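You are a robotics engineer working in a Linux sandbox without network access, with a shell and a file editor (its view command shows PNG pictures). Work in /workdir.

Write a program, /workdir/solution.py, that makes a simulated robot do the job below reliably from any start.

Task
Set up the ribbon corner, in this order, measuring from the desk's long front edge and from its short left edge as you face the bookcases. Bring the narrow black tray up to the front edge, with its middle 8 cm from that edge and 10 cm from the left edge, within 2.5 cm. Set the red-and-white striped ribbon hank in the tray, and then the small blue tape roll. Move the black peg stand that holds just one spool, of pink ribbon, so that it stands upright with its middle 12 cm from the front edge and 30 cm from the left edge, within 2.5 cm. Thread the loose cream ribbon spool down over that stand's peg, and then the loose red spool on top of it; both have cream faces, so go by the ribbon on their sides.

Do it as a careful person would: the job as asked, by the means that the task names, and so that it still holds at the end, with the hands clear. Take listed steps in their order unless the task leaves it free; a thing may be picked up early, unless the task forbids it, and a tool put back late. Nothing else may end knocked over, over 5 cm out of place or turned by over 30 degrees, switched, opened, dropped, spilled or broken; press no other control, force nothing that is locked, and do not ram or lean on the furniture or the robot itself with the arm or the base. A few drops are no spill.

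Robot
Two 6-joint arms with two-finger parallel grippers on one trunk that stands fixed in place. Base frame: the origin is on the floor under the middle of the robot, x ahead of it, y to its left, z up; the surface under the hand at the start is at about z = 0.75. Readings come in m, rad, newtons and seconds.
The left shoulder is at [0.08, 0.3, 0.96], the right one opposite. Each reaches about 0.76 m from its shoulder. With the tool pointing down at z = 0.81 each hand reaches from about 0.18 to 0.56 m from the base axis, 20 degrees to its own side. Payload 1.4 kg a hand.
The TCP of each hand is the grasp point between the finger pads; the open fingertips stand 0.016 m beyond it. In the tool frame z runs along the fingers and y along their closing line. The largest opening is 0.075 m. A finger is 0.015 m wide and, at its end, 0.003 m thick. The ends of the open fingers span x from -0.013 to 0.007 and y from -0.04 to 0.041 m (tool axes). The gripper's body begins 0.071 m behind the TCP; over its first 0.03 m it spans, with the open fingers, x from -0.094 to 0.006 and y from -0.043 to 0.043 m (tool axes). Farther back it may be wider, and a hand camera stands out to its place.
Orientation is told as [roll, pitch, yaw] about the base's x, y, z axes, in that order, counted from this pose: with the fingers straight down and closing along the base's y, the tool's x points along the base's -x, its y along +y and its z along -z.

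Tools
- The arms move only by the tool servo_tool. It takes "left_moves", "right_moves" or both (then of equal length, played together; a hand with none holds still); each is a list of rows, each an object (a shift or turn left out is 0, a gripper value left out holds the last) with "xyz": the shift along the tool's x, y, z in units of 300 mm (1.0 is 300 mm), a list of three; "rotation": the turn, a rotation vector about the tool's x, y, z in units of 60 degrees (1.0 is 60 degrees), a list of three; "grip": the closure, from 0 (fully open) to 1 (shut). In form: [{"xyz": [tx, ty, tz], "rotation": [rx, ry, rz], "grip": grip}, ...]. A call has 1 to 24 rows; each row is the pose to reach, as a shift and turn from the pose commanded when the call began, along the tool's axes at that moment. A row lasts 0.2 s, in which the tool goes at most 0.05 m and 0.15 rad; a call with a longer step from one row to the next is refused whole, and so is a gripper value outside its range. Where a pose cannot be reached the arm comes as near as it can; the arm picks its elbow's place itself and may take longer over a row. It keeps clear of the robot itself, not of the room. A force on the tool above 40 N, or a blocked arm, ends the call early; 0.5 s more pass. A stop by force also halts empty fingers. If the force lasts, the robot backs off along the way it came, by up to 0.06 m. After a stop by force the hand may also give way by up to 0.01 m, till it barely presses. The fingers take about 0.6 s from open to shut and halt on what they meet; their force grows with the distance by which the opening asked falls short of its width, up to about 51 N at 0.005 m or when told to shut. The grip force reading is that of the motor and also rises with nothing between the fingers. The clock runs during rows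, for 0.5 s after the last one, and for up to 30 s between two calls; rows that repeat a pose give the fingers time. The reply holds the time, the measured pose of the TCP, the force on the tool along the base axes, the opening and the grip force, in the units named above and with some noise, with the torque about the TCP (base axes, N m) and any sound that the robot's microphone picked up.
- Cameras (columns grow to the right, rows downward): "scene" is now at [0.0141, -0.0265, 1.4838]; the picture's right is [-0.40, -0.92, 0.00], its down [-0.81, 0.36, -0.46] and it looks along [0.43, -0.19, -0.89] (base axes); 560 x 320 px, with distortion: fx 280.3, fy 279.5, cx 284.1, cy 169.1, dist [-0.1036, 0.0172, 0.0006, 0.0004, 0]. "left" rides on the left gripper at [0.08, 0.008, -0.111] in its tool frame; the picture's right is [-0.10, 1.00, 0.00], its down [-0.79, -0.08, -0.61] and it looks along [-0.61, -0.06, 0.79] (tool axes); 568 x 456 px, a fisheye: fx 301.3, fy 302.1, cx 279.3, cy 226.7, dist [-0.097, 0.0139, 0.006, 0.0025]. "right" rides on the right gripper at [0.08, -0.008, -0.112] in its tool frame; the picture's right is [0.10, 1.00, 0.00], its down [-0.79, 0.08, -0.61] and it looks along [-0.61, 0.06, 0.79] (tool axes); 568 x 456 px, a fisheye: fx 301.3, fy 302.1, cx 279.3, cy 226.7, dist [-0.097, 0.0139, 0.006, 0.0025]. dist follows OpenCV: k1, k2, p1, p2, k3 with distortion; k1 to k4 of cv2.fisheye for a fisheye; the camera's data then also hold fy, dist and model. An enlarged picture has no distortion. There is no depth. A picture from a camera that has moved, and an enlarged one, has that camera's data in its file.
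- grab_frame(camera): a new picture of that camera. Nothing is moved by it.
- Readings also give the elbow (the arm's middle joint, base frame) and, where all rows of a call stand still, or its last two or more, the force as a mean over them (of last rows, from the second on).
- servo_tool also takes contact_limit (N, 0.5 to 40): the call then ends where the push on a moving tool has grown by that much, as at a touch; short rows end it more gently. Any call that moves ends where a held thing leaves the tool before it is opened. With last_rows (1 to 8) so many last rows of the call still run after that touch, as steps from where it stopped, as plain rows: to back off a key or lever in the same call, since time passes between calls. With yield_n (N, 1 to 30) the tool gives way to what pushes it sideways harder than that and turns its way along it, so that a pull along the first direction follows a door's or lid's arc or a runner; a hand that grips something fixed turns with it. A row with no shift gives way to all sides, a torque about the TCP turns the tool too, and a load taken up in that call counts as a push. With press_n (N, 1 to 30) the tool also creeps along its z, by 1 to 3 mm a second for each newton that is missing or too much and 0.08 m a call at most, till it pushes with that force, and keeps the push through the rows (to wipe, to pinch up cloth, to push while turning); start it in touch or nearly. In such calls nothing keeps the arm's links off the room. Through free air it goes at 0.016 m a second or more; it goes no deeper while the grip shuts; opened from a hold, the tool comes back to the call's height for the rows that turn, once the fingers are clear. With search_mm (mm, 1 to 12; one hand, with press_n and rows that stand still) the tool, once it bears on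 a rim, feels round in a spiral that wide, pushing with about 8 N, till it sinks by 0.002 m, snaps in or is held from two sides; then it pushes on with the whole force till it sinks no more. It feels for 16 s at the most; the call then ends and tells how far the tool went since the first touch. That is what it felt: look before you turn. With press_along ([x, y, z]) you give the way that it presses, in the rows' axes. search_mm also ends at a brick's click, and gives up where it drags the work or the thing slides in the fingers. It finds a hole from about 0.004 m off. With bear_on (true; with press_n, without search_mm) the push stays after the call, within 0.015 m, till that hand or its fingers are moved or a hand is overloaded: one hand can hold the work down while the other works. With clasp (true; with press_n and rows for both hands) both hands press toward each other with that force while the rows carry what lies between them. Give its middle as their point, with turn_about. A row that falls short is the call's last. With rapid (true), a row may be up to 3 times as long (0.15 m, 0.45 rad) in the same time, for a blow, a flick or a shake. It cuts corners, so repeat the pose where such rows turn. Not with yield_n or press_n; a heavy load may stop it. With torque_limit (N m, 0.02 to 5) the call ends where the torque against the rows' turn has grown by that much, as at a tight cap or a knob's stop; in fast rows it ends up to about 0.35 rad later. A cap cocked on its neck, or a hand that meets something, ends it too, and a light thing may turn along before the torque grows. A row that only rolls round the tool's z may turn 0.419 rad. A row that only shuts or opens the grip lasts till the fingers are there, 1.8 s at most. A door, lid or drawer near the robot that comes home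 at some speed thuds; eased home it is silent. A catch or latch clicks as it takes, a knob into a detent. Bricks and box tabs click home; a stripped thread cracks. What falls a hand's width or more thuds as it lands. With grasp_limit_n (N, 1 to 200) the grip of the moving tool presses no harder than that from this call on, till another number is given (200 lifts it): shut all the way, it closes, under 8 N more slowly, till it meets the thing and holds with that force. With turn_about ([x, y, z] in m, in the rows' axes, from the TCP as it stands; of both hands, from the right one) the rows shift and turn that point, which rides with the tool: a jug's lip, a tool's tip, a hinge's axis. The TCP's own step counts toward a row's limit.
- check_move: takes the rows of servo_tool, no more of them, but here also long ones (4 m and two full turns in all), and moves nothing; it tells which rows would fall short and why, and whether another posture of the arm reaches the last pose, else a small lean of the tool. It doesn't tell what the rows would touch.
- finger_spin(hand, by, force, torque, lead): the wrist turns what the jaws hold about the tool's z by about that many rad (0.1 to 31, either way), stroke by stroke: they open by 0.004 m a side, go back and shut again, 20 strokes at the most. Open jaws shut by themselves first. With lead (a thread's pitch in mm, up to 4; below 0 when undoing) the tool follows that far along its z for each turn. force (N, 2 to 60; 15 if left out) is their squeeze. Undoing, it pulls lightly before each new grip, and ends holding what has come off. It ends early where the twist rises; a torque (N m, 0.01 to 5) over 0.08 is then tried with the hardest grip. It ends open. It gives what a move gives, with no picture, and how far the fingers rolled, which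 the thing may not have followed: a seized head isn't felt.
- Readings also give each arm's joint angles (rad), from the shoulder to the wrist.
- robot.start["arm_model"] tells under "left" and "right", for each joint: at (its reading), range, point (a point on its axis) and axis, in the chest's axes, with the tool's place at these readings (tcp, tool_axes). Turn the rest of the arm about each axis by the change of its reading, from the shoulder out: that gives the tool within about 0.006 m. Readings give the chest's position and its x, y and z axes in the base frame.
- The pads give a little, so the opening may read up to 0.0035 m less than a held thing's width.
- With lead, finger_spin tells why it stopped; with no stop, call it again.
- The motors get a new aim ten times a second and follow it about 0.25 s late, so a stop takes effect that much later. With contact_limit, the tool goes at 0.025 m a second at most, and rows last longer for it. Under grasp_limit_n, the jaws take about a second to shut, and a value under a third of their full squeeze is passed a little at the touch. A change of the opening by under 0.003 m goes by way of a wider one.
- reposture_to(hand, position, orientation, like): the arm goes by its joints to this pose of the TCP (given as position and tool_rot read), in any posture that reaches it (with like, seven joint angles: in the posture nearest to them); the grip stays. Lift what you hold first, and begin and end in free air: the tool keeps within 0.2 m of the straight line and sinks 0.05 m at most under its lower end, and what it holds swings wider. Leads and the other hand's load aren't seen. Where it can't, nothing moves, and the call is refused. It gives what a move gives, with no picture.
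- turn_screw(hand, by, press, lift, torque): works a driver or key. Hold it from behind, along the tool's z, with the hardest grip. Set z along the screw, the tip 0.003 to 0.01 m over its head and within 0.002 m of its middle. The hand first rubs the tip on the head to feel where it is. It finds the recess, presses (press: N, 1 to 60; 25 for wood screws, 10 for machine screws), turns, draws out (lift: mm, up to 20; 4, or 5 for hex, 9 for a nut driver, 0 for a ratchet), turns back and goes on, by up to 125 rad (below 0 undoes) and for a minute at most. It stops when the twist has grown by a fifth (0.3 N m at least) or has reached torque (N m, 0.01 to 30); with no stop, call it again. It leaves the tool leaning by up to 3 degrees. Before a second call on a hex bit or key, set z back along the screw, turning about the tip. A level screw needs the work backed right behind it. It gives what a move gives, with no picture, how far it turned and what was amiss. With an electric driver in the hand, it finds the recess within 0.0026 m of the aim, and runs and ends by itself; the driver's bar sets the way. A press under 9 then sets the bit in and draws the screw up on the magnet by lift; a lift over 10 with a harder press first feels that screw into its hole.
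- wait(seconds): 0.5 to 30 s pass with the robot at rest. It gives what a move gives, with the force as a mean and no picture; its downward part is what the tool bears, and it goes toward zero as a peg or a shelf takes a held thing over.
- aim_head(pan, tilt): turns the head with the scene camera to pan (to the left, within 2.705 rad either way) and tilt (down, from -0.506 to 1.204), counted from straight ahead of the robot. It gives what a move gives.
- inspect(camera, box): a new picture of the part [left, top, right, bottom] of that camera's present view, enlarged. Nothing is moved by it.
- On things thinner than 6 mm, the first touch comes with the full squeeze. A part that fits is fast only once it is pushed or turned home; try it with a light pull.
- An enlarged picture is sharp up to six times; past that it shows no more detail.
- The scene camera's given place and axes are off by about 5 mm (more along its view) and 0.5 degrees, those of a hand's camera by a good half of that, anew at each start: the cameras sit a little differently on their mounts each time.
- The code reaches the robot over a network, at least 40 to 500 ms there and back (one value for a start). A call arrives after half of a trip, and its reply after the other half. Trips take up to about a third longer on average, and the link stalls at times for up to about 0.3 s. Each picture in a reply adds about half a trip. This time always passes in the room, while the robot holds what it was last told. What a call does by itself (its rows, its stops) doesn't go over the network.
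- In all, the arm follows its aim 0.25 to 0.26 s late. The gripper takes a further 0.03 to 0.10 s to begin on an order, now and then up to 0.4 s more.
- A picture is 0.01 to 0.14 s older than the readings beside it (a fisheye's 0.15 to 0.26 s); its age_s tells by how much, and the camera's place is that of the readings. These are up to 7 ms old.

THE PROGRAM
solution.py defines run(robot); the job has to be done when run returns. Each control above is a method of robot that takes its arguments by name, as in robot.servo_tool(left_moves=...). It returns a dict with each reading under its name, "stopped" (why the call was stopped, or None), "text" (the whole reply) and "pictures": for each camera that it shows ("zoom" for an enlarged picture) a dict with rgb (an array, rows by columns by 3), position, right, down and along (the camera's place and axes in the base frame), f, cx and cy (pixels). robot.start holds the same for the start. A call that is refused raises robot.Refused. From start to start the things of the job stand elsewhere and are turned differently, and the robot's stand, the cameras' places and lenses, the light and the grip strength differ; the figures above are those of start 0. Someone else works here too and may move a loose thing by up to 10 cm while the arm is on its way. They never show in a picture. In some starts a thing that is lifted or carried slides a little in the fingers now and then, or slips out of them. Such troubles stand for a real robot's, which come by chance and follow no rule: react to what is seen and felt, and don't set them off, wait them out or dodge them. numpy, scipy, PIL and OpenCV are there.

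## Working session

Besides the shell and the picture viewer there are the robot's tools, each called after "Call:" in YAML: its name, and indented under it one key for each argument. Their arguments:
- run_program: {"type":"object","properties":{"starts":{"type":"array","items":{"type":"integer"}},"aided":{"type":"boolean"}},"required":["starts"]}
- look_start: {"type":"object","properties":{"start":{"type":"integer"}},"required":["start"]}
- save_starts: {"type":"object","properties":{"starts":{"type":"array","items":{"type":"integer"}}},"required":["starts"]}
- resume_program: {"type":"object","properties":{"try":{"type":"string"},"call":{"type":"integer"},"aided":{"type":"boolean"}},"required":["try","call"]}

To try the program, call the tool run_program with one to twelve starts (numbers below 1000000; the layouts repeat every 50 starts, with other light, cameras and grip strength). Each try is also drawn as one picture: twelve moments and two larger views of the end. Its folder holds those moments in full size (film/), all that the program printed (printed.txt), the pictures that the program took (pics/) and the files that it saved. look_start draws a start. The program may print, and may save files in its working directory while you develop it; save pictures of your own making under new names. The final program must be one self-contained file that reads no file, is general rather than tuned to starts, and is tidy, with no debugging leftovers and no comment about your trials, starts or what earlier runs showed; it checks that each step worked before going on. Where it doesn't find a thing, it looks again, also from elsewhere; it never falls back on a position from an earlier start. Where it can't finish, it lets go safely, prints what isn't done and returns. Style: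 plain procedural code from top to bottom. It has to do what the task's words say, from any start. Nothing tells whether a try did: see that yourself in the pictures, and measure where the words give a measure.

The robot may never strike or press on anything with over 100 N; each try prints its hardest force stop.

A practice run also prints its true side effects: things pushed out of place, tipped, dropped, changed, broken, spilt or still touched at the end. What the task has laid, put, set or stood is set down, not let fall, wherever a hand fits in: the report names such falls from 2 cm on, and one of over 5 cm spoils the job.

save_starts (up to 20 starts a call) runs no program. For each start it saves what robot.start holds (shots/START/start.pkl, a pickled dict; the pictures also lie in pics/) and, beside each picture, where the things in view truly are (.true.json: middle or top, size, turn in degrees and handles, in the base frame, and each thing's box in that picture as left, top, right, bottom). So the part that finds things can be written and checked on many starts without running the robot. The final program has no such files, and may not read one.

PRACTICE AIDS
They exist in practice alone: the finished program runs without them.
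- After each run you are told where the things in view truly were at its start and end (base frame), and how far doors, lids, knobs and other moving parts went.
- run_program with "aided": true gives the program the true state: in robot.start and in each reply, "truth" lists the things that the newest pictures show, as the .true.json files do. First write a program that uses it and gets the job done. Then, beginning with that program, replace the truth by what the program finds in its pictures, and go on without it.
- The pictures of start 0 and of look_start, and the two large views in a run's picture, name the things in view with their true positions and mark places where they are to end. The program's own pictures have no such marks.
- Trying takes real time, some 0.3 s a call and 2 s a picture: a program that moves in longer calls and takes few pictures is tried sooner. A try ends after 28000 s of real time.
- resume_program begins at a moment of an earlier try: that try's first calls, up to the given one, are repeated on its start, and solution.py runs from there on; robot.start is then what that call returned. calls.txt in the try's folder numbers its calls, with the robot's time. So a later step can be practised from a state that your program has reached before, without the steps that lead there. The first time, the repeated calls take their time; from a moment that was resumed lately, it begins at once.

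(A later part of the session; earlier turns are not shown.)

Call:
run_program:
  starts: [84,58,61,86,75,5]

```text
start 84: the program ran to its end; ended at 59 s after 57 calls; force stops 0; side effects: none; picture: runs/028_start84/film.png
truly, at the start (base frame, m): ribbon tray middle [0.635, 0.078, 0.758], turned 0.0 degrees; white packing desk middle [0.805, -0.9, 0.375], turned -90.0 degrees; striped ribbon hank middle [0.61, 0.237, 0.757], turned -178.0 degrees; ribbon tray top [0.635, 0.078, 0.754], turned 0.0 degrees; washi tape roll middle [0.537, 0.088, 0.758], turned 158.0 degrees; tall ribbon stand middle [0.562, -0.095, 0.82], turned 175.0 degrees; ribbon spool middle [0.54, -0.18, 0.762], turned -90.0 degrees; ribbon spool middle [0.437, -0.193, 0.762], turned 178.0 degrees; sheet of tissue paper middle [0.455, -0.39, 0.75], its own corners [[0.355, -0.265, 0.75], [0.355, -0.515, 0.75], [0.555, -0.515, 0.75], [0.555, -0.265, 0.75]], 100% lying open; ribbon spool middle [0.562, -0.095, 0.77], turned 175.0 degrees; flat yellow parcel middle [0.753, -0.428, 0.757], turned -32.0 degrees; flat pink parcel middle [0.758, -0.434, 0.764], turned -31.0 degrees; bubble wrap sheet middle [0.749, -0.445, 0.752], turned -90.0 degrees; small filled mailer middle [0.798, -0.427, 0.833], turned -90.0 degrees
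truly, at the end (base frame, m): ribbon tray middle [0.413, 0.145, 0.758], turned 0.0 degrees; white packing desk middle [0.805, -0.9, 0.375], turned -90.0 degrees; striped ribbon hank middle [0.61, 0.237, 0.757], turned -178.0 degrees; ribbon tray top [0.413, 0.145, 0.754], turned 0.0 degrees; washi tape roll middle [0.537, 0.088, 0.758], turned 158.0 degrees; tall ribbon stand middle [0.562, -0.095, 0.82], turned 175.0 degrees; ribbon spool middle [0.54, -0.18, 0.762], turned -90.0 degrees; ribbon spool middle [0.437, -0.193, 0.762], turned 178.0 degrees; sheet of tissue paper middle [0.455, -0.39, 0.75], its own corners [[0.355, -0.265, 0.75], [0.355, -0.515, 0.75], [0.555, -0.515, 0.75], [0.555, -0.265, 0.75]], 100% lying open; ribbon spool middle [0.562, -0.095, 0.77], turned 175.0 degrees
Trying again: no hand can take the hank
Trying again: no hand can take the hank
Trying again: no hand can take the hank
Trying again: no hand can take the hank
Trying again: no hand can take the hank
Trying again: no hand can take the hank
Trying again: no hand can take the hank
Trying again: no hand can take the hank
Trying again: no hand can take the hank
Trying again: no hand can take the hank
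Trying again: no hand can take the hank
Trying again: no hand can take the hank
Trying again: no hand can take the hank
Trying again: no hand can take the hank
Trying again: no hand can take the hank
Not done: hank, roll, stand, cream spool, red spool

start 58: the program ran to its end; ended at 335 s after 300 calls; force stops 0; side effects: none; picture: runs/028_start58/film.png
truly, at the start (base frame, m): ribbon tray middle [0.599, 0.113, 0.758], turned 0.0 degrees; white packing desk middle [0.705, -0.9, 0.375], turned -90.0 degrees; striped ribbon hank middle [0.54, 0.23, 0.757], turned 120.0 degrees; ribbon tray top [0.599, 0.113, 0.754], turned 0.0 degrees; washi tape roll middle [0.435, 0.145, 0.758], turned 127.0 degrees; tall ribbon stand middle [0.507, -0.047, 0.82], turned -57.0 degrees; ribbon spool middle [0.427, -0.164, 0.762], turned -95.0 degrees; ribbon spool middle [0.304, -0.166, 0.762], turned 56.0 degrees; sheet of tissue paper middle [0.355, -0.39, 0.75], its own corners [[0.255, -0.265, 0.75], [0.255, -0.515, 0.75], [0.455, -0.515, 0.75], [0.455, -0.265, 0.75]], 100% lying open; ribbon spool middle [0.507, -0.047, 0.77], turned -57.0 degrees; flat yellow parcel middle [0.653, -0.428, 0.757], turned -32.0 degrees; flat pink parcel middle [0.658, -0.434, 0.764], turned -31.0 degrees; bubble wrap sheet middle [0.649, -0.445, 0.752], turned -90.0 degrees; small filled mailer middle [0.698, -0.427, 0.833], turned -90.0 degrees; crumpled filled mailer middle [0.776, -0.238, 0.85], turned -90.0 degrees
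truly, at the end (base frame, m): ribbon tray middle [0.315, 0.15, 0.758], turned 2.0 degrees; white packing desk middle [0.705, -0.9, 0.375], turned -90.0 degrees; striped ribbon hank middle [0.314, 0.15, 0.761], turned 2.0 degrees; ribbon tray top [0.315, 0.15, 0.754], turned 2.0 degrees; washi tape roll middle [0.317, 0.105, 0.762], turned 129.0 degrees; tall ribbon stand middle [0.348, -0.052, 0.82], turned -58.0 degrees; ribbon spool middle [0.349, -0.052, 0.793], turned -94.0 degrees; ribbon spool middle [0.349, -0.053, 0.816], turned 57.0 degrees; sheet of tissue paper middle [0.355, -0.39, 0.75], its own corners [[0.255, -0.265, 0.75], [0.255, -0.515, 0.75], [0.455, -0.515, 0.75], [0.455, -0.265, 0.75]], 100% lying open; flat yellow parcel middle [0.653, -0.428, 0.757], turned -32.0 degrees; flat pink parcel middle [0.658, -0.434, 0.764], turned -31.0 degrees; bubble wrap sheet middle [0.649, -0.445, 0.752], turned -90.0 degrees; small filled mailer middle [0.698, -0.427, 0.833], turned -90.0 degrees; order card middle [0.53, -0.715, 0.75], turned -90.0 degrees; ribbon spool middle [0.348, -0.052, 0.77], turned -58.0 degrees
Trying again: the tray is not where it was
The ribbon corner is set up.

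start 61: the program ran to its end; ended at 480 s after 361 calls; force stops 0; side effects: none; picture: runs/028_start61/film.png
truly, at the start (base frame, m): ribbon tray middle [0.676, 0.092, 0.758], turned 0.0 degrees; white packing desk middle [0.805, -0.85, 0.375], turned -90.0 degrees; striped ribbon hank middle [0.524, 0.236, 0.757], turned 142.0 degrees; ribbon tray top [0.676, 0.092, 0.754], turned 0.0 degrees; washi tape roll middle [0.421, 0.037, 0.758], turned 97.0 degrees; tall ribbon stand middle [0.608, -0.033, 0.82], turned -98.0 degrees; ribbon spool middle [0.582, -0.141, 0.762], turned -50.0 degrees; ribbon spool middle [0.385, -0.099, 0.762], turned 147.0 degrees; sheet of tissue paper middle [0.455, -0.34, 0.75], its own corners [[0.355, -0.215, 0.75], [0.355, -0.465, 0.75], [0.555, -0.465, 0.75], [0.555, -0.215, 0.75]], 100% lying open; ribbon spool middle [0.608, -0.033, 0.77], turned -98.0 degrees; flat yellow parcel middle [0.753, -0.378, 0.757], turned -32.0 degrees; flat pink parcel middle [0.758, -0.384, 0.764], turned -31.0 degrees; bubble wrap sheet middle [0.749, -0.395, 0.752], turned -90.0 degrees; small filled mailer middle [0.798, -0.377, 0.833], turned -90.0 degrees
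truly, at the end (base frame, m): ribbon tray middle [0.419, 0.234, 0.758], turned 7.0 degrees; white packing desk middle [0.805, -0.85, 0.375], turned -90.0 degrees; striped ribbon hank middle [0.524, 0.236, 0.757], turned 142.0 degrees; ribbon tray top [0.419, 0.234, 0.754], turned 7.0 degrees; washi tape roll middle [0.421, 0.037, 0.758], turned 97.0 degrees; tall ribbon stand middle [0.608, -0.033, 0.82], turned -98.0 degrees; ribbon spool middle [0.582, -0.141, 0.762], turned -50.0 degrees; ribbon spool middle [0.385, -0.099, 0.762], turned 147.0 degrees; sheet of tissue paper middle [0.455, -0.34, 0.75], its own corners [[0.355, -0.215, 0.75], [0.355, -0.465, 0.75], [0.555, -0.465, 0.75], [0.555, -0.215, 0.75]], 100% lying open; order card middle [0.63, -0.665, 0.75], turned -90.0 degrees
Trying again: the tray has been moved
Trying again: the tray has been moved
Trying again: the tray has been moved
Trying again: the tray has been moved
Trying again: the tray has been moved
Trying again: the tray has been moved
Not done: tray, hank, roll, stand, cream spool, red spool

start 86: the program ran to its end; ended at 399 s after 369 calls; force stops 0; side effects: none; picture: runs/028_start86/film.png
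truly, at the start (base frame, m): ribbon tray middle [0.664, 0.105, 0.758], turned 0.0 degrees; white packing desk middle [0.805, -0.9, 0.375], turned -90.0 degrees; striped ribbon hank middle [0.587, 0.157, 0.757], turned -54.0 degrees; ribbon tray top [0.664, 0.105, 0.754], turned 0.0 degrees; washi tape roll middle [0.563, 0.021, 0.758], turned 103.0 degrees; tall ribbon stand middle [0.614, -0.071, 0.82], turned 90.0 degrees; ribbon spool middle [0.575, -0.189, 0.762], turned -28.0 degrees; ribbon spool middle [0.379, -0.186, 0.762], turned -6.0 degrees; sheet of tissue paper middle [0.455, -0.39, 0.75], its own corners [[0.355, -0.265, 0.75], [0.355, -0.515, 0.75], [0.555, -0.515, 0.75], [0.555, -0.265, 0.75]], 100% lying open; ribbon spool middle [0.614, -0.071, 0.77], turned 90.0 degrees; flat yellow parcel middle [0.753, -0.428, 0.757], turned -32.0 degrees; flat pink parcel middle [0.758, -0.434, 0.764], turned -31.0 degrees; bubble wrap sheet middle [0.749, -0.445, 0.752], turned -90.0 degrees; small filled mailer middle [0.798, -0.427, 0.833], turned -90.0 degrees
truly, at the end (base frame, m): ribbon tray middle [0.42, 0.146, 0.758], turned 1.0 degrees; white packing desk middle [0.805, -0.9, 0.375], turned -90.0 degrees; striped ribbon hank middle [0.419, 0.148, 0.761], turned -178.0 degrees; ribbon tray top [0.42, 0.146, 0.754], turned 1.0 degrees; washi tape roll middle [0.422, 0.103, 0.762], turned 135.0 degrees; tall ribbon stand middle [0.448, -0.05, 0.82], turned 91.0 degrees; ribbon spool middle [0.447, -0.049, 0.793], turned -15.0 degrees; ribbon spool middle [0.448, -0.05, 0.816], turned -3.0 degrees; sheet of tissue paper middle [0.455, -0.39, 0.75], its own corners [[0.355, -0.265, 0.75], [0.355, -0.515, 0.75], [0.555, -0.515, 0.75], [0.555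, -0.265, 0.75]], 100% lying open; ribbon spool middle [0.448, -0.05, 0.77], turned 91.0 degrees; order card middle [0.63, -0.715, 0.75], turned -90.0 degrees; flat yellow parcel middle [0.753, -0.428, 0.757], turned -32.0 degrees
Trying again: the right hand was stopped: stopped in row 9 (right hand): the held thing left the tool; the commanded pose is now the measured one
The ribbon corner is set up.

start 75: the program ran to its end; ended at 341 s after 304 calls; force stops 0; side effects: none; picture: runs/028_start75/film.png
truly, at the start (base frame, m): ribbon tray middle [0.492, 0.111, 0.758], turned 0.0 degrees; white packing desk middle [0.705, -0.85, 0.375], turned -90.0 degrees; striped ribbon hank middle [0.46, 0.233, 0.757], turned 29.0 degrees; ribbon tray top [0.492, 0.111, 0.754], turned 0.0 degrees; washi tape roll middle [0.322, 0.08, 0.758], turned 60.0 degrees; tall ribbon stand middle [0.496, -0.013, 0.82], turned -165.0 degrees; ribbon spool middle [0.481, -0.119, 0.762], turned -36.0 degrees; ribbon spool middle [0.264, -0.105, 0.762], turned -123.0 degrees; sheet of tissue paper middle [0.355, -0.34, 0.75], its own corners [[0.255, -0.215, 0.75], [0.255, -0.465, 0.75], [0.455, -0.465, 0.75], [0.455, -0.215, 0.75]], 100% lying open; flat yellow parcel middle [0.653, -0.378, 0.757], turned -32.0 degrees; flat pink parcel middle [0.658, -0.384, 0.764], turned -31.0 degrees; bubble wrap sheet middle [0.649, -0.395, 0.752], turned -90.0 degrees; small filled mailer middle [0.698, -0.377, 0.833], turned -90.0 degrees; ribbon spool middle [0.496, -0.013, 0.77], turned -165.0 degrees; crumpled filled mailer middle [0.776, -0.188, 0.85], turned -90.0 degrees; order card middle [0.53, -0.665, 0.75], turned -90.0 degrees
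truly, at the end (base frame, m): ribbon tray middle [0.298, 0.199, 0.758], turned -1.0 degrees; white packing desk middle [0.705, -0.85, 0.375], turned -90.0 degrees; striped ribbon hank middle [0.299, 0.199, 0.761], turned -1.0 degrees; ribbon tray top [0.298, 0.199, 0.754], turned -1.0 degrees; washi tape roll middle [0.297, 0.153, 0.762], turned 49.0 degrees; tall ribbon stand middle [0.347, -0.001, 0.82], turned -166.0 degrees; ribbon spool middle [0.347, -0.002, 0.793], turned -36.0 degrees; ribbon spool middle [0.348, -0.002, 0.816], turned -123.0 degrees; sheet of tissue paper middle [0.355, -0.34, 0.75], its own corners [[0.255, -0.215, 0.75], [0.255, -0.465, 0.75], [0.455, -0.465, 0.75], [0.455, -0.215, 0.75]], 100% lying open; order card middle [0.53, -0.665, 0.75], turned -90.0 degrees; flat yellow parcel middle [0.653, -0.378, 0.757], turned -32.0 degrees; flat pink parcel middle [0.658, -0.384, 0.764], turned -31.0 degrees; bubble wrap sheet middle [0.649, -0.395, 0.752], turned -90.0 degrees; small filled mailer middle [0.698, -0.377, 0.833], turned -90.0 degrees
Trying again: the roll is not where it was
The ribbon corner is set up.

start 5: the program ran to its end; ended at 435 s after 309 calls; force stops 0; side effects: none; picture: runs/028_start5/film.png
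truly, at the start (base frame, m): ribbon tray middle [0.656, 0.109, 0.758], turned 0.0 degrees; white packing desk middle [0.755, -0.9, 0.375], turned -90.0 degrees; striped ribbon hank middle [0.476, 0.149, 0.757], turned -109.0 degrees; ribbon tray top [0.656, 0.109, 0.754], turned 0.0 degrees; washi tape roll middle [0.486, 0.001, 0.758], turned -29.0 degrees; tall ribbon stand middle [0.535, -0.078, 0.82], turned -1.0 degrees; ribbon spool middle [0.486, -0.211, 0.762], turned -174.0 degrees; ribbon spool middle [0.384, -0.187, 0.762], turned 146.0 degrees; sheet of tissue paper middle [0.405, -0.39, 0.75], its own corners [[0.305, -0.265, 0.75], [0.305, -0.515, 0.75], [0.505, -0.515, 0.75], [0.505, -0.265, 0.75]], 100% lying open; ribbon spool middle [0.535, -0.078, 0.77], turned -1.0 degrees; flat yellow parcel middle [0.703, -0.428, 0.757], turned -32.0 degrees; flat pink parcel middle [0.708, -0.434, 0.764], turned -31.0 degrees; bubble wrap sheet middle [0.699, -0.445, 0.752], turned -90.0 degrees; small filled mailer middle [0.748, -0.427, 0.833], turned -90.0 degrees; crumpled filled mailer middle [0.826, -0.238, 0.85], turned -90.0 degrees
truly, at the end (base frame, m): ribbon tray middle [0.358, 0.143, 0.758], turned -3.0 degrees; white packing desk middle [0.755, -0.9, 0.375], turned -90.0 degrees; striped ribbon hank middle [0.359, 0.143, 0.761], turned 178.0 degrees; ribbon tray top [0.358, 0.143, 0.754], turned -3.0 degrees; washi tape roll middle [0.361, 0.187, 0.762], turned -30.0 degrees; tall ribbon stand middle [0.401, -0.052, 0.82], turned -3.0 degrees; ribbon spool middle [0.401, -0.053, 0.793], turned -174.0 degrees; ribbon spool middle [0.401, -0.053, 0.816], turned 146.0 degrees; sheet of tissue paper middle [0.405, -0.39, 0.75], its own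 corners [[0.305, -0.265, 0.75], [0.305, -0.515, 0.75], [0.505, -0.515, 0.75], [0.505, -0.265, 0.75]], 100% lying open; ribbon spool middle [0.402, -0.052, 0.77], turned -3.0 degrees; flat yellow parcel middle [0.703, -0.428, 0.757], turned -32.0 degrees; flat pink parcel middle [0.708, -0.434, 0.764], turned -31.0 degrees; bubble wrap sheet middle [0.699, -0.445, 0.752], turned -90.0 degrees; order card middle [0.58, -0.715, 0.75], turned -90.0 degrees; small filled mailer middle [0.748, -0.427, 0.833], turned -90.0 degrees
The ribbon corner is set up.
```

```bash
cd /workdir && cat dev/lg.sh; dev/lg.sh 028_start84 1 | head -80
```

```text
#!/bin/bash
# usage: lg.sh run [level]
f=/workdir/runs/$1/dev_log.txt
case ${2:-1} in
0) grep "STEP\|SETB\|plan \|desk raw" $f;;
1) grep -v "tilt \[.*rows\|  = \|rel \|look left\|look right\|mount\|snap\|lower \|settle \| left: on\| scene: on\| right: on\|travel" $f;;
2) grep -v "tilt \[.*rows\|  = \|rel \|look left\|look right\|mount\|snap" $f;;
3) cat $f;;
esac
   7.5 desk raw [0.3319 0.2469] 0.009 closer (array([0.33 , 0.247]), np.float64(0.0))
   7.5   redness 0.8022828102111816
   7.5   redness -0.011532359756529331
   7.5 STEP tray
   7.5  plan tray: cost 1.81 left pick [ 0.622  0.008  0.773 -0.     0.785  0.   ] place [ 0.394  0.081  0.773 -0.     0.785  0.   ] width 0.0025
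  25.3   over rim: miss [0.3 0.6 0.4]
  30.0   at grip: seen=True miss [ 0.2 -0.1 -0.3]
  31.7   shut: 0.0019 force 33.4
  33.2    in hand tray: [-0.7  0.  -0.6] rot [0.  0.1 0. ] at [-2.7 66.4 20.9]
  38.9    in hand tray: [0.1 0.  0. ] rot [ 0. -0.  0.] at [-2.6 66.3 20.9]
  51.2 STEP hank
  51.2  plan hank: cost inf 
  51.2  plan hank: cost inf 
  51.2  plan hank: cost inf 
  51.2  plan hank: cost inf 
  51.2 SETBACK no hand can take the hank
  51.2 STEP hank
  51.2  plan hank: cost inf 
  51.2  plan hank: cost inf 
  51.2  plan hank: cost inf 
  51.2  plan hank: cost inf 
  51.2 SETBACK no hand can take the hank
  51.2 STEP hank
  51.2  plan hank: cost inf 
  51.2  plan hank: cost inf 
  51.2  plan hank: cost inf 
  51.2  plan hank: cost inf 
  51.2 SETBACK no hand can take the hank
  51.2 STEP hank
  51.2  plan hank: cost inf 
  51.2  plan hank: cost inf 
  51.2  plan hank: cost inf 
  51.2  plan hank: cost inf 
  51.2 SETBACK no hand can take the hank
  51.2 STEP hank
  51.2  plan hank: cost inf 
  51.2  plan hank: cost inf 
  51.2  plan hank: cost inf 
  51.2  plan hank: cost inf 
  51.2 SETBACK no hand can take the hank
  51.2 STEP hank
  51.2  plan hank: cost inf 
  51.2  plan hank: cost inf 
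  51.2  plan hank: cost inf 
  51.2  plan hank: cost inf 
  51.2 SETBACK no hand can take the hank
  51.2 STEP hank
  51.2  plan hank: cost inf 
  51.2  plan hank: cost inf 
  51.2  plan hank: cost inf 
  51.2  plan hank: cost inf 
  51.2 SETBACK no hand can take the hank
  51.2 STEP hank
  51.2  plan hank: cost inf 
  51.2  plan hank: cost inf 
  51.2  plan hank: cost inf 
  51.2  plan hank: cost inf 
  51.2 SETBACK no hand can take the hank
  51.2 STEP hank
  51.2  plan hank: cost inf 
  51.2  plan hank: cost inf 
  51.2  plan hank: cost inf 
  51.2  plan hank: cost inf 
  51.2 SETBACK no hand can take the hank
  51.2 STEP hank
  51.2  plan hank: cost inf 
  51.2  plan hank: cost inf 
  51.2  plan hank: cost inf 
  51.2  plan hank: cost inf 
  51.2 SETBACK no hand can take the hank
  51.2 STEP hank
  51.2  plan hank: cost inf 
  51.2  plan hank: cost inf 
  51.2  plan hank: cost inf 
  51.2  plan hank: cost inf 
  51.2 SETBACK no hand can take the hank
  51.2 STEP hank
  51.2  plan hank: cost inf 
  51.2  plan hank: cost inf 
  51.2  plan hank: cost inf 
```

```bash
cd /workdir && grep -E "STEP|SETBACK|plan |  = tray|shut" runs/028_start61/dev_log.txt | cut -c1-220 | head -150
```

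```text
   7.8   = tray [0.6629 0.0913 0.7582] yaw 0.4 rel [ 0.3442 -0.2046]
   7.8 STEP tray
   7.8  plan tray: cost 1.22 left pick [ 0.656  0.158  0.773  0.007  0.785 -0.   ] place [0.392 0.261 0.773 0.004 0.785 0.   ] width 0.0025
  39.8   shut: 0.002 force 34.4
  59.8   = tray [0.4085 0.2236 0.7582] yaw 8.0 rel [ 0.0905 -0.0712]
  59.8 STEP tray
  59.8  plan tray: cost 0.01 left pick [ 0.409  0.224  0.769 -1.431 -0.     0.   ] place [ 0.398  0.195  0.769 -1.566 -0.     0.   ] width 0.0557
  80.7   shut: 0.0554 force 33.3
  97.2   = tray [0.4059 0.2234 0.7582] yaw 7.0 rel [ 0.0879 -0.0713]
  97.2 STEP tray
  97.2  plan tray: cost 0.01 left pick [ 0.406  0.223  0.769 -1.449 -0.     0.   ] place [ 0.398  0.195  0.769 -1.566 -0.     0.   ] width 0.0557
 117.1   shut: 0.0554 force 32.5
 132.7   = tray [0.4074 0.2226 0.7582] yaw 7.0 rel [ 0.0893 -0.0722]
 132.7 STEP tray
 132.7  plan tray: cost 0.01 left pick [ 0.407  0.223  0.769 -1.449 -0.     0.   ] place [ 0.398  0.195  0.769 -1.566 -0.     0.   ] width 0.0557
 153.8   shut: 0.0554 force 33.0
 169.9   = tray [0.4052 0.2165 0.7582] yaw 7.1 rel [ 0.0871 -0.0782]
 169.9 STEP tray
 169.9  plan tray: cost 0.01 left pick [ 0.405  0.217  0.769 -1.448 -0.     0.   ] place [ 0.398  0.195  0.769 -1.566 -0.     0.   ] width 0.0557
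 193.2   shut: 0.0554 force 32.8
 209.3   = tray [0.4044 0.2298 0.7582] yaw 6.6 rel [ 0.0864 -0.065 ]
 209.3 STEP tray
 209.3  plan tray: cost 0.01 left pick [ 0.404  0.23   0.769 -1.455 -0.     0.   ] place [ 0.398  0.195  0.769 -1.566 -0.     0.   ] width 0.0557
 216.1 SETBACK the tray has been moved
 222.7   = tray [0.4043 0.2237 0.7582] yaw 6.8 rel [ 0.0862 -0.0711]
 222.7 STEP tray
 222.7  plan tray: cost 0.01 left pick [ 0.404  0.224  0.769 -1.452 -0.     0.   ] place [ 0.398  0.195  0.769 -1.566 -0.     0.   ] width 0.0557
 243.7   shut: 0.0554 force 33.3
 259.4   = tray [0.4061 0.2185 0.7582] yaw 6.8 rel [ 0.088  -0.0763]
 259.4 STEP tray
 259.4  plan tray: cost 0.01 left pick [ 0.406  0.219  0.769 -1.452 -0.     0.   ] place [ 0.398  0.195  0.769 -1.566 -0.     0.   ] width 0.0557
 284.1   shut: 0.0554 force 33.3
 299.7   = tray [0.4049 0.224  0.7582] yaw 6.9 rel [ 0.0869 -0.0707]
 299.7 STEP tray
 299.7  plan tray: cost 0.01 left pick [ 0.405  0.224  0.769 -1.45  -0.     0.   ] place [ 0.398  0.195  0.769 -1.566 -0.     0.   ] width 0.0557
 321.1   shut: 0.0554 force 32.7
 336.7   = tray [0.4048 0.2238 0.7582] yaw 6.7 rel [ 0.0867 -0.071 ]
 336.7 STEP tray
 336.7  plan tray: cost 0.01 left pick [ 0.405  0.224  0.769 -1.454 -0.     0.   ] place [ 0.398  0.195  0.769 -1.566 -0.     0.   ] width 0.0557
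 343.5 SETBACK the tray has been moved
 350.2   = tray [0.4053 0.219  0.7582] yaw 6.7 rel [ 0.0873 -0.0758]
 350.2 STEP tray
 350.2  plan tray: cost 0.01 left pick [ 0.405  0.219  0.769 -1.454 -0.     0.   ] place [ 0.398  0.195  0.769 -1.566 -0.     0.   ] width 0.0557
 370.2   shut: 0.0554 force 33.4
 385.9   = tray [0.4066 0.2204 0.7582] yaw 6.9 rel [ 0.0885 -0.0744]
 385.9 STEP tray
 385.9  plan tray: cost 0.01 left pick [ 0.407  0.22   0.769 -1.451 -0.     0.   ] place [ 0.398  0.195  0.769 -1.566 -0.     0.   ] width 0.0557
 412.5   shut: 0.0554 force 32.3
 428.1   = tray [0.4074 0.2253 0.7582] yaw 7.5 rel [ 0.0894 -0.0695]
 428.1 STEP tray
 428.1  plan tray: cost 0.01 left pick [ 0.407  0.225  0.769 -1.439 -0.     0.   ] place [ 0.398  0.195  0.769 -1.566 -0.     0.   ] width 0.0557
 434.7 SETBACK the tray has been moved
 441.1   = tray [0.4074 0.2252 0.7582] yaw 7.5 rel [ 0.0894 -0.0696]
 441.1 STEP tray
 441.1  plan tray: cost 0.01 left pick [ 0.407  0.225  0.769 -1.439 -0.     0.   ] place [ 0.398  0.195  0.769 -1.566 -0.     0.   ] width 0.0557
 447.7 SETBACK the tray has been moved
 454.1   = tray [0.4074 0.2252 0.7582] yaw 7.5 rel [ 0.0894 -0.0696]
 454.1 STEP tray
 454.1  plan tray: cost 0.01 left pick [ 0.407  0.225  0.769 -1.439 -0.     0.   ] place [ 0.398  0.195  0.769 -1.566 -0.     0.   ] width 0.0557
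 460.7 SETBACK the tray has been moved
 467.1   = tray [0.4074 0.2251 0.7582] yaw 7.5 rel [ 0.0894 -0.0697]
 467.1 STEP tray
 467.1  plan tray: cost 0.01 left pick [ 0.407  0.225  0.769 -1.44  -0.     0.   ] place [ 0.398  0.195  0.769 -1.566 -0.     0.   ] width 0.0557
 473.6 SETBACK the tray has been moved
 480.0   = tray [0.4074 0.225  0.7582] yaw 7.5 rel [ 0.0894 -0.0697]
```

```bash
cd /workdir && sed -n 1,150p runs/028_start61/dev_log.txt | cut -c1-200
```

```text
   7.8 desk raw [0.3187 0.2964] 0.004 closer (array([0.3177, 0.2944]), np.float64(0.004))
   7.8     snap 1 found tray
   7.8     snap 1 found stand
   7.8     snap 1 found roll
   7.8     snap 1 found hank
   7.8     snap 1 found spool
   7.8   redness -0.014428451657295227
   7.8     snap 1 found spool
   7.8   redness 0.6072260141372681
   7.8   = tray [0.6629 0.0913 0.7582] yaw 0.4 rel [ 0.3442 -0.2046]
   7.8   = stand [ 0.5971 -0.0329  0.75  ] yaw 0.0 rel [ 0.278  -0.3285]
   7.8   = roll [0.41   0.0352 0.7581] yaw 0.0 rel [ 0.0911 -0.2596]
   7.8   = hank [0.5109 0.2321 0.7575] yaw 140.8 rel [ 0.1929 -0.0631]
   7.8   = cream spool [ 0.572  -0.1405  0.7615] yaw 0.0 rel [ 0.2524 -0.436 ]
   7.8   = red spool [ 0.3759 -0.0999  0.7615] yaw 0.0 rel [ 0.0565 -0.3946]
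   7.8 STEP tray
   7.8  plan tray: cost 1.22 left pick [ 0.656  0.158  0.773  0.007  0.785 -0.   ] place [0.392 0.261 0.773 0.004 0.785 0.   ] width 0.0025
   7.8  travel left to [ 0.656  0.158  0.823  0.007  0.785 -0.   ] z=0.920 stops=2 cost=0.43
  16.0    mount [-0.23  0.95  1.3 ] share 0.86
  16.0   look left: [] errors [0. 0. 0. 0. 0. 0.] [0. 0. 0.]
  17.9    mount [-0.27  0.95  1.36] share 0.93
  17.9     snap 2 tray 0.72
  17.9    rel tray [18.8 -9.5 50.6] zoom=False
  17.9    tray: tilt [ 0.9 -0. ] pos [-17.1 -56.5 -15.1] rows=5 chi=6
  17.9   look left: ['tray'] errors [-5.   0.9  0.5 -0.2 -0.2 -0.8] [-2.3 -5.1 -0.1]
  20.1     snap 3 tray 0.99
  20.1    rel tray [ 20.5 -61.3  39.3] zoom=False
  20.1    tray: tilt [0.1 1.8] pos [-6.1 -5.7  2.1] rows=5 chi=3
  20.1   look left: ['tray'] errors [-5.3  0.1  0.7  2.  -0.4 -0.6] [ 0.6 -6.6  0.2]
  30.3   settle left n=6 miss=[-0.4  1.1 -0.6] twist=0.2
  30.3     snap 4 tray 0.99
  30.3    rel tray [ 17.  -66.3  24.1] zoom=False
  30.3    tray: tilt [-0.1  0.4] pos [ 0.7  1.3 -1.6] rows=5 chi=1
  30.3   look left: ['tray'] errors [-5.3  0.2  0.7  2.2 -0.3 -0.3] [ 1.  -6.7  0.2]
  30.3   over rim: miss [ 0.2 -0.4 -1.4]
  30.3   lower left off=[1.2 0.2 9.2] F=[0.5, -0.8, -1.3]
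  31.7   lower left off=[ 1.6 -0.7  8.3] F=[3.4, 0.6, 2.2]
  32.8   lower left off=[-0.4  0.6  3.9] F=[-3.4, 0.6, 1.9]
  33.9   lower left off=[0.7 0.1 1.9] F=[-0.3, 0.1, 1.4]
  35.0   lower left off=[-0.4  0.2 -0.8] F=[-4.7, 0.5, 1.9]
  35.0   lower left off=[-0.4  0.2  2.7] F=[-4.7, 0.5, 1.9]
  36.1   lower left off=[-1.2  2.1 -1.8] F=[-2.8, 0.0, 1.6]
  37.2   settle left n=1 miss=[1.4 0.4 0.4] twist=0.4
  37.2     snap 5 tray 0.90
  37.2    rel tray [  7.  -66.1  15.9] zoom=True
  37.2    tray: tilt [0.1 1.7] pos [1.4 0.4 1.1] rows=5 chi=6
  37.2   look left: ['tray'] errors [-5.3 -0.   0.7  3.   0.   0.1] [ 3.1 -7.5  0.3]
  37.2   at grip: seen=True miss [ 0.4 -0.   0.1]
  39.8   shut: 0.002 force 34.4
  41.3     snap 6 tray 0.92
  41.3    in hand tray: [ 0.4  0.  -0.6] rot [0.  0.8 0. ] at [  6.6 -65.7  14.5]
  41.3  travel left to [0.392 0.261 0.793 0.004 0.782 0.   ] z=0.808 stops=2 cost=0.34
  47.7   look left: [] errors [-5.3 -0.   0.7  3.   0.   0.1] [ 3.1 -7.5  0.3]
  47.7     snap 7 tray 0.93
  47.7    in hand tray: [-0.1  0.   0.1] rot [0. 0. 0.] at [  6.5 -65.7  14.7]
  49.7   settle left n=1 miss=[ 0.2  0.4 -0.2] twist=0.1
  49.7   look left: [] errors [-5.3 -0.   0.7  3.   0.   0.1] [ 3.1 -7.5  0.3]
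  51.1   settle left n=1 miss=[ 0.7 -0.6 -0.2] twist=0.3
  55.2  travel left to [ 0.33  0.43  0.92 -0.   -0.    0.  ] z=0.920 stops=2 cost=0.18
  59.8     snap 8 tray 0.77
  59.8     snap 8 hank 0.83
  59.8     snap 8 roll 0.72
  59.8     snap 8 stand 0.96
  59.8     snap 8 cream spool 1.00
  59.8     snap 8 red spool 1.00
  59.8   = tray [0.4085 0.2236 0.7582] yaw 8.0 rel [ 0.0905 -0.0712]
  59.8   = stand [ 0.5971 -0.0329  0.75  ] yaw 0.0 rel [ 0.278  -0.3285]
  59.8   = roll [0.41   0.0352 0.7581] yaw 0.0 rel [ 0.0912 -0.2596]
  59.8   = hank [0.5109 0.2322 0.7575] yaw 141.0 rel [ 0.1929 -0.0631]
  59.8   = cream spool [ 0.572  -0.1404  0.7615] yaw 0.0 rel [ 0.2524 -0.4359]
  59.8   = red spool [ 0.3759 -0.0999  0.7615] yaw 0.0 rel [ 0.0565 -0.3946]
  59.8 STEP tray
  59.8  plan tray: cost 0.01 left pick [ 0.409  0.224  0.769 -1.431 -0.     0.   ] place [ 0.398  0.195  0.769 -1.566 -0.     0.   ] width 0.0557
  59.8  travel left to [ 0.409  0.224  0.822 -1.431 -0.     0.   ] z=0.920 stops=2 cost=0.22
  66.4    mount [-0.29  0.92  1.27] share 0.98
  66.4     snap 9 tray 1.00
  66.4    rel tray [-28.1 -13.5  67.9] zoom=False
  66.4     snap 9 hank 0.16
  66.4    tray: tilt [ 0.7 -0.7] pos [ 9.2 29.1  1.9] rows=3 chi=0
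  66.4   look left: ['tray'] errors [-5.4 -0.2  0.4  3.1  0.6  0.7] [ 2.7 -7.2  0.4]
  68.3    mount [-0.28  0.9   1.28] share 0.98
  68.3     snap 10 tray 1.00
  68.3    rel tray [-3.5 -2.2 39.1] zoom=False
  68.3     snap 10 hank 0.12
  68.3    tray: tilt [ 0.1 -0.4] pos [ 0.4  2.1 -0.1] rows=5 chi=0
  68.3   look left: ['tray'] errors [-5.5 -0.3  0.6  3.   0.8  0.8] [ 3.4 -5.1  0.3]
  71.9   settle left n=2 miss=[-0.7 -0.1  0.2] twist=0.3
  71.9    mount [-0.27  0.91  1.36] share 0.99
  71.9     snap 11 tray 1.00
  71.9    rel tray [ 1.8  0.1 29.3] zoom=False
  71.9     snap 11 hank 0.26
  71.9    tray: tilt [ 0.1 -0.3] pos [-0.7 -1.7 -0. ] rows=5 chi=0
  71.9   look left: ['tray'] errors [-5.5 -0.3  0.6  2.9  0.8  0.8] [ 2.8 -6.2  0.3]
  71.9   over rim: miss [ 1.6  0.  -0.2]
  71.9   lower left off=[-0.  -1.6  9.8] F=[-2.2, 0.9, 0.8]
  73.4   lower left off=[ 0.2 -1.5  7.5] F=[0.4, 0.0, 1.6]
  74.5   lower left off=[-1.  -0.6  3.2] F=[-3.9, 0.4, 1.2]
  75.6   lower left off=[ 0.7 -0.9  0.7] F=[0.7, -1.1, 2.0]
  75.6   lower left off=[ 0.7 -0.9  8.2] F=[0.7, -1.1, 2.0]
  76.8   lower left off=[-1.5  0.2  3.9] F=[-3.5, 1.3, 1.3]
  77.8   lower left off=[ 1.  -0.4  2.2] F=[-0.8, -0.2, 1.5]
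  78.9   lower left off=[-0.7  0.2 -0.2] F=[0.0, -0.7, 1.5]
  78.9   settle left n=0 miss=[ 0.7 -0.2 -0.8] twist=0.1
  78.9     snap 12 tray 1.00
  78.9    rel tray [ 0.4  0.8 11.2] zoom=True
  78.9    tray: tilt [ 0.2 -0.2] pos [-0.3 -0.8 -0.5] rows=5 chi=0
  78.9   look left: ['tray'] errors [-5.6 -0.2  0.6  2.9  0.9  0.9] [ 2.4 -6.6  0.3]
  78.9   at grip: seen=True miss [0.7 1.1 0.5]
  80.7   shut: 0.0554 force 33.3
  82.2     snap 13 tray 1.00
  82.2    in hand tray: [-0.4  0.   0.2] rot [ 0.  -0.1 -0. ] at [-0.2  0.3 10. ]
  82.2  travel left to [ 0.398  0.195  0.788 -1.566 -0.007  0.   ] z=0.788 stops=2 cost=0.00
  82.2     snap 14 hank 0.11
  82.2   look left: [] errors [-5.6 -0.2  0.6  2.9  0.9  0.9] [ 2.4 -6.6  0.3]
  82.2     snap 15 tray 1.00
  82.2    in hand tray: [ 0.  0. -0.] rot [ 0. -0. -0.] at [-0.1  0.3 10. ]
  85.6   settle left n=2 miss=[1.  0.  2.4] twist=0.3
  85.6     snap 16 hank 0.04
  85.6   look left: [] errors [-5.6 -0.2  0.6  2.9  0.9  0.9] [ 2.4 -6.6  0.3]
  87.1   settle left n=1 miss=[-0.1 -1.  -0.6] twist=0.1
  90.8  travel left to [ 0.33  0.43  0.92 -0.   -0.    0.  ] z=0.920 stops=2 cost=0.24
  97.2     snap 17 tray 0.76
  97.2     snap 17 hank 0.80
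  97.2     snap 17 roll 0.73
  97.2     snap 17 stand 0.94
  97.2     snap 17 cream spool 1.00
  97.2     snap 17 red spool 1.00
  97.2   = tray [0.4059 0.2234 0.7582] yaw 7.0 rel [ 0.0879 -0.0713]
  97.2   = stand [ 0.5971 -0.0329  0.75  ] yaw 0.0 rel [ 0.2779 -0.3285]
  97.2   = roll [0.4101 0.0352 0.7581] yaw 0.0 rel [ 0.0913 -0.2596]
  97.2   = hank [0.5109 0.2322 0.7575] yaw 141.2 rel [ 0.1929 -0.0631]
  97.2   = cream spool [ 0.5719 -0.1405  0.7615] yaw 0.0 rel [ 0.2523 -0.436 ]
  97.2   = red spool [ 0.3759 -0.1     0.7615] yaw 0.0 rel [ 0.0565 -0.3946]
  97.2 STEP tray
  97.2  plan tray: cost 0.01 left pick [ 0.406  0.223  0.769 -1.449 -0.     0.   ] place [ 0.398  0.195  0.769 -1.566 -0.     0.   ] width 0.0557
  97.2  travel left to [ 0.406  0.223  0.822 -1.449 -0.     0.   ] z=0.920 stops=2 cost=0.22
 103.7    mount [-0.3   0.92  1.25] share 1.00
 103.7     snap 18 tray 1.00
 103.7    rel tray [-26.9 -10.9  66.2] zoom=False
 103.7     snap 18 hank 0.31
 103.7    tray: tilt [-0.2  0.2] pos [ 7.4 27.4  0.6] rows=3 chi=0
 103.7   look left: ['tray'] errors [-5.6 -0.2  0.4  3.   0.8  0.9] [ 2.2 -6.4  0.3]
 105.7     snap 19 tray 1.00
 105.7    rel tray [-2.1  0.3 38.6] zoom=False
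 105.7     snap 19 hank 0.04
 105.7    tray: tilt [-0.  -0.2] pos [0.5 1.7 0.3] rows=5 chi=0
 105.7   look left: ['tray'] errors [-5.5 -0.3  0.5  2.9  0.9  0.9] [ 2.4 -5.8  0.3]
 108.1   settle left n=1 miss=[ 0.1 -0.5  0.5] twist=0.2
 108.1     snap 20 tray 1.00
 108.1    rel tray [-0.7  0.1 28.9] zoom=False
```

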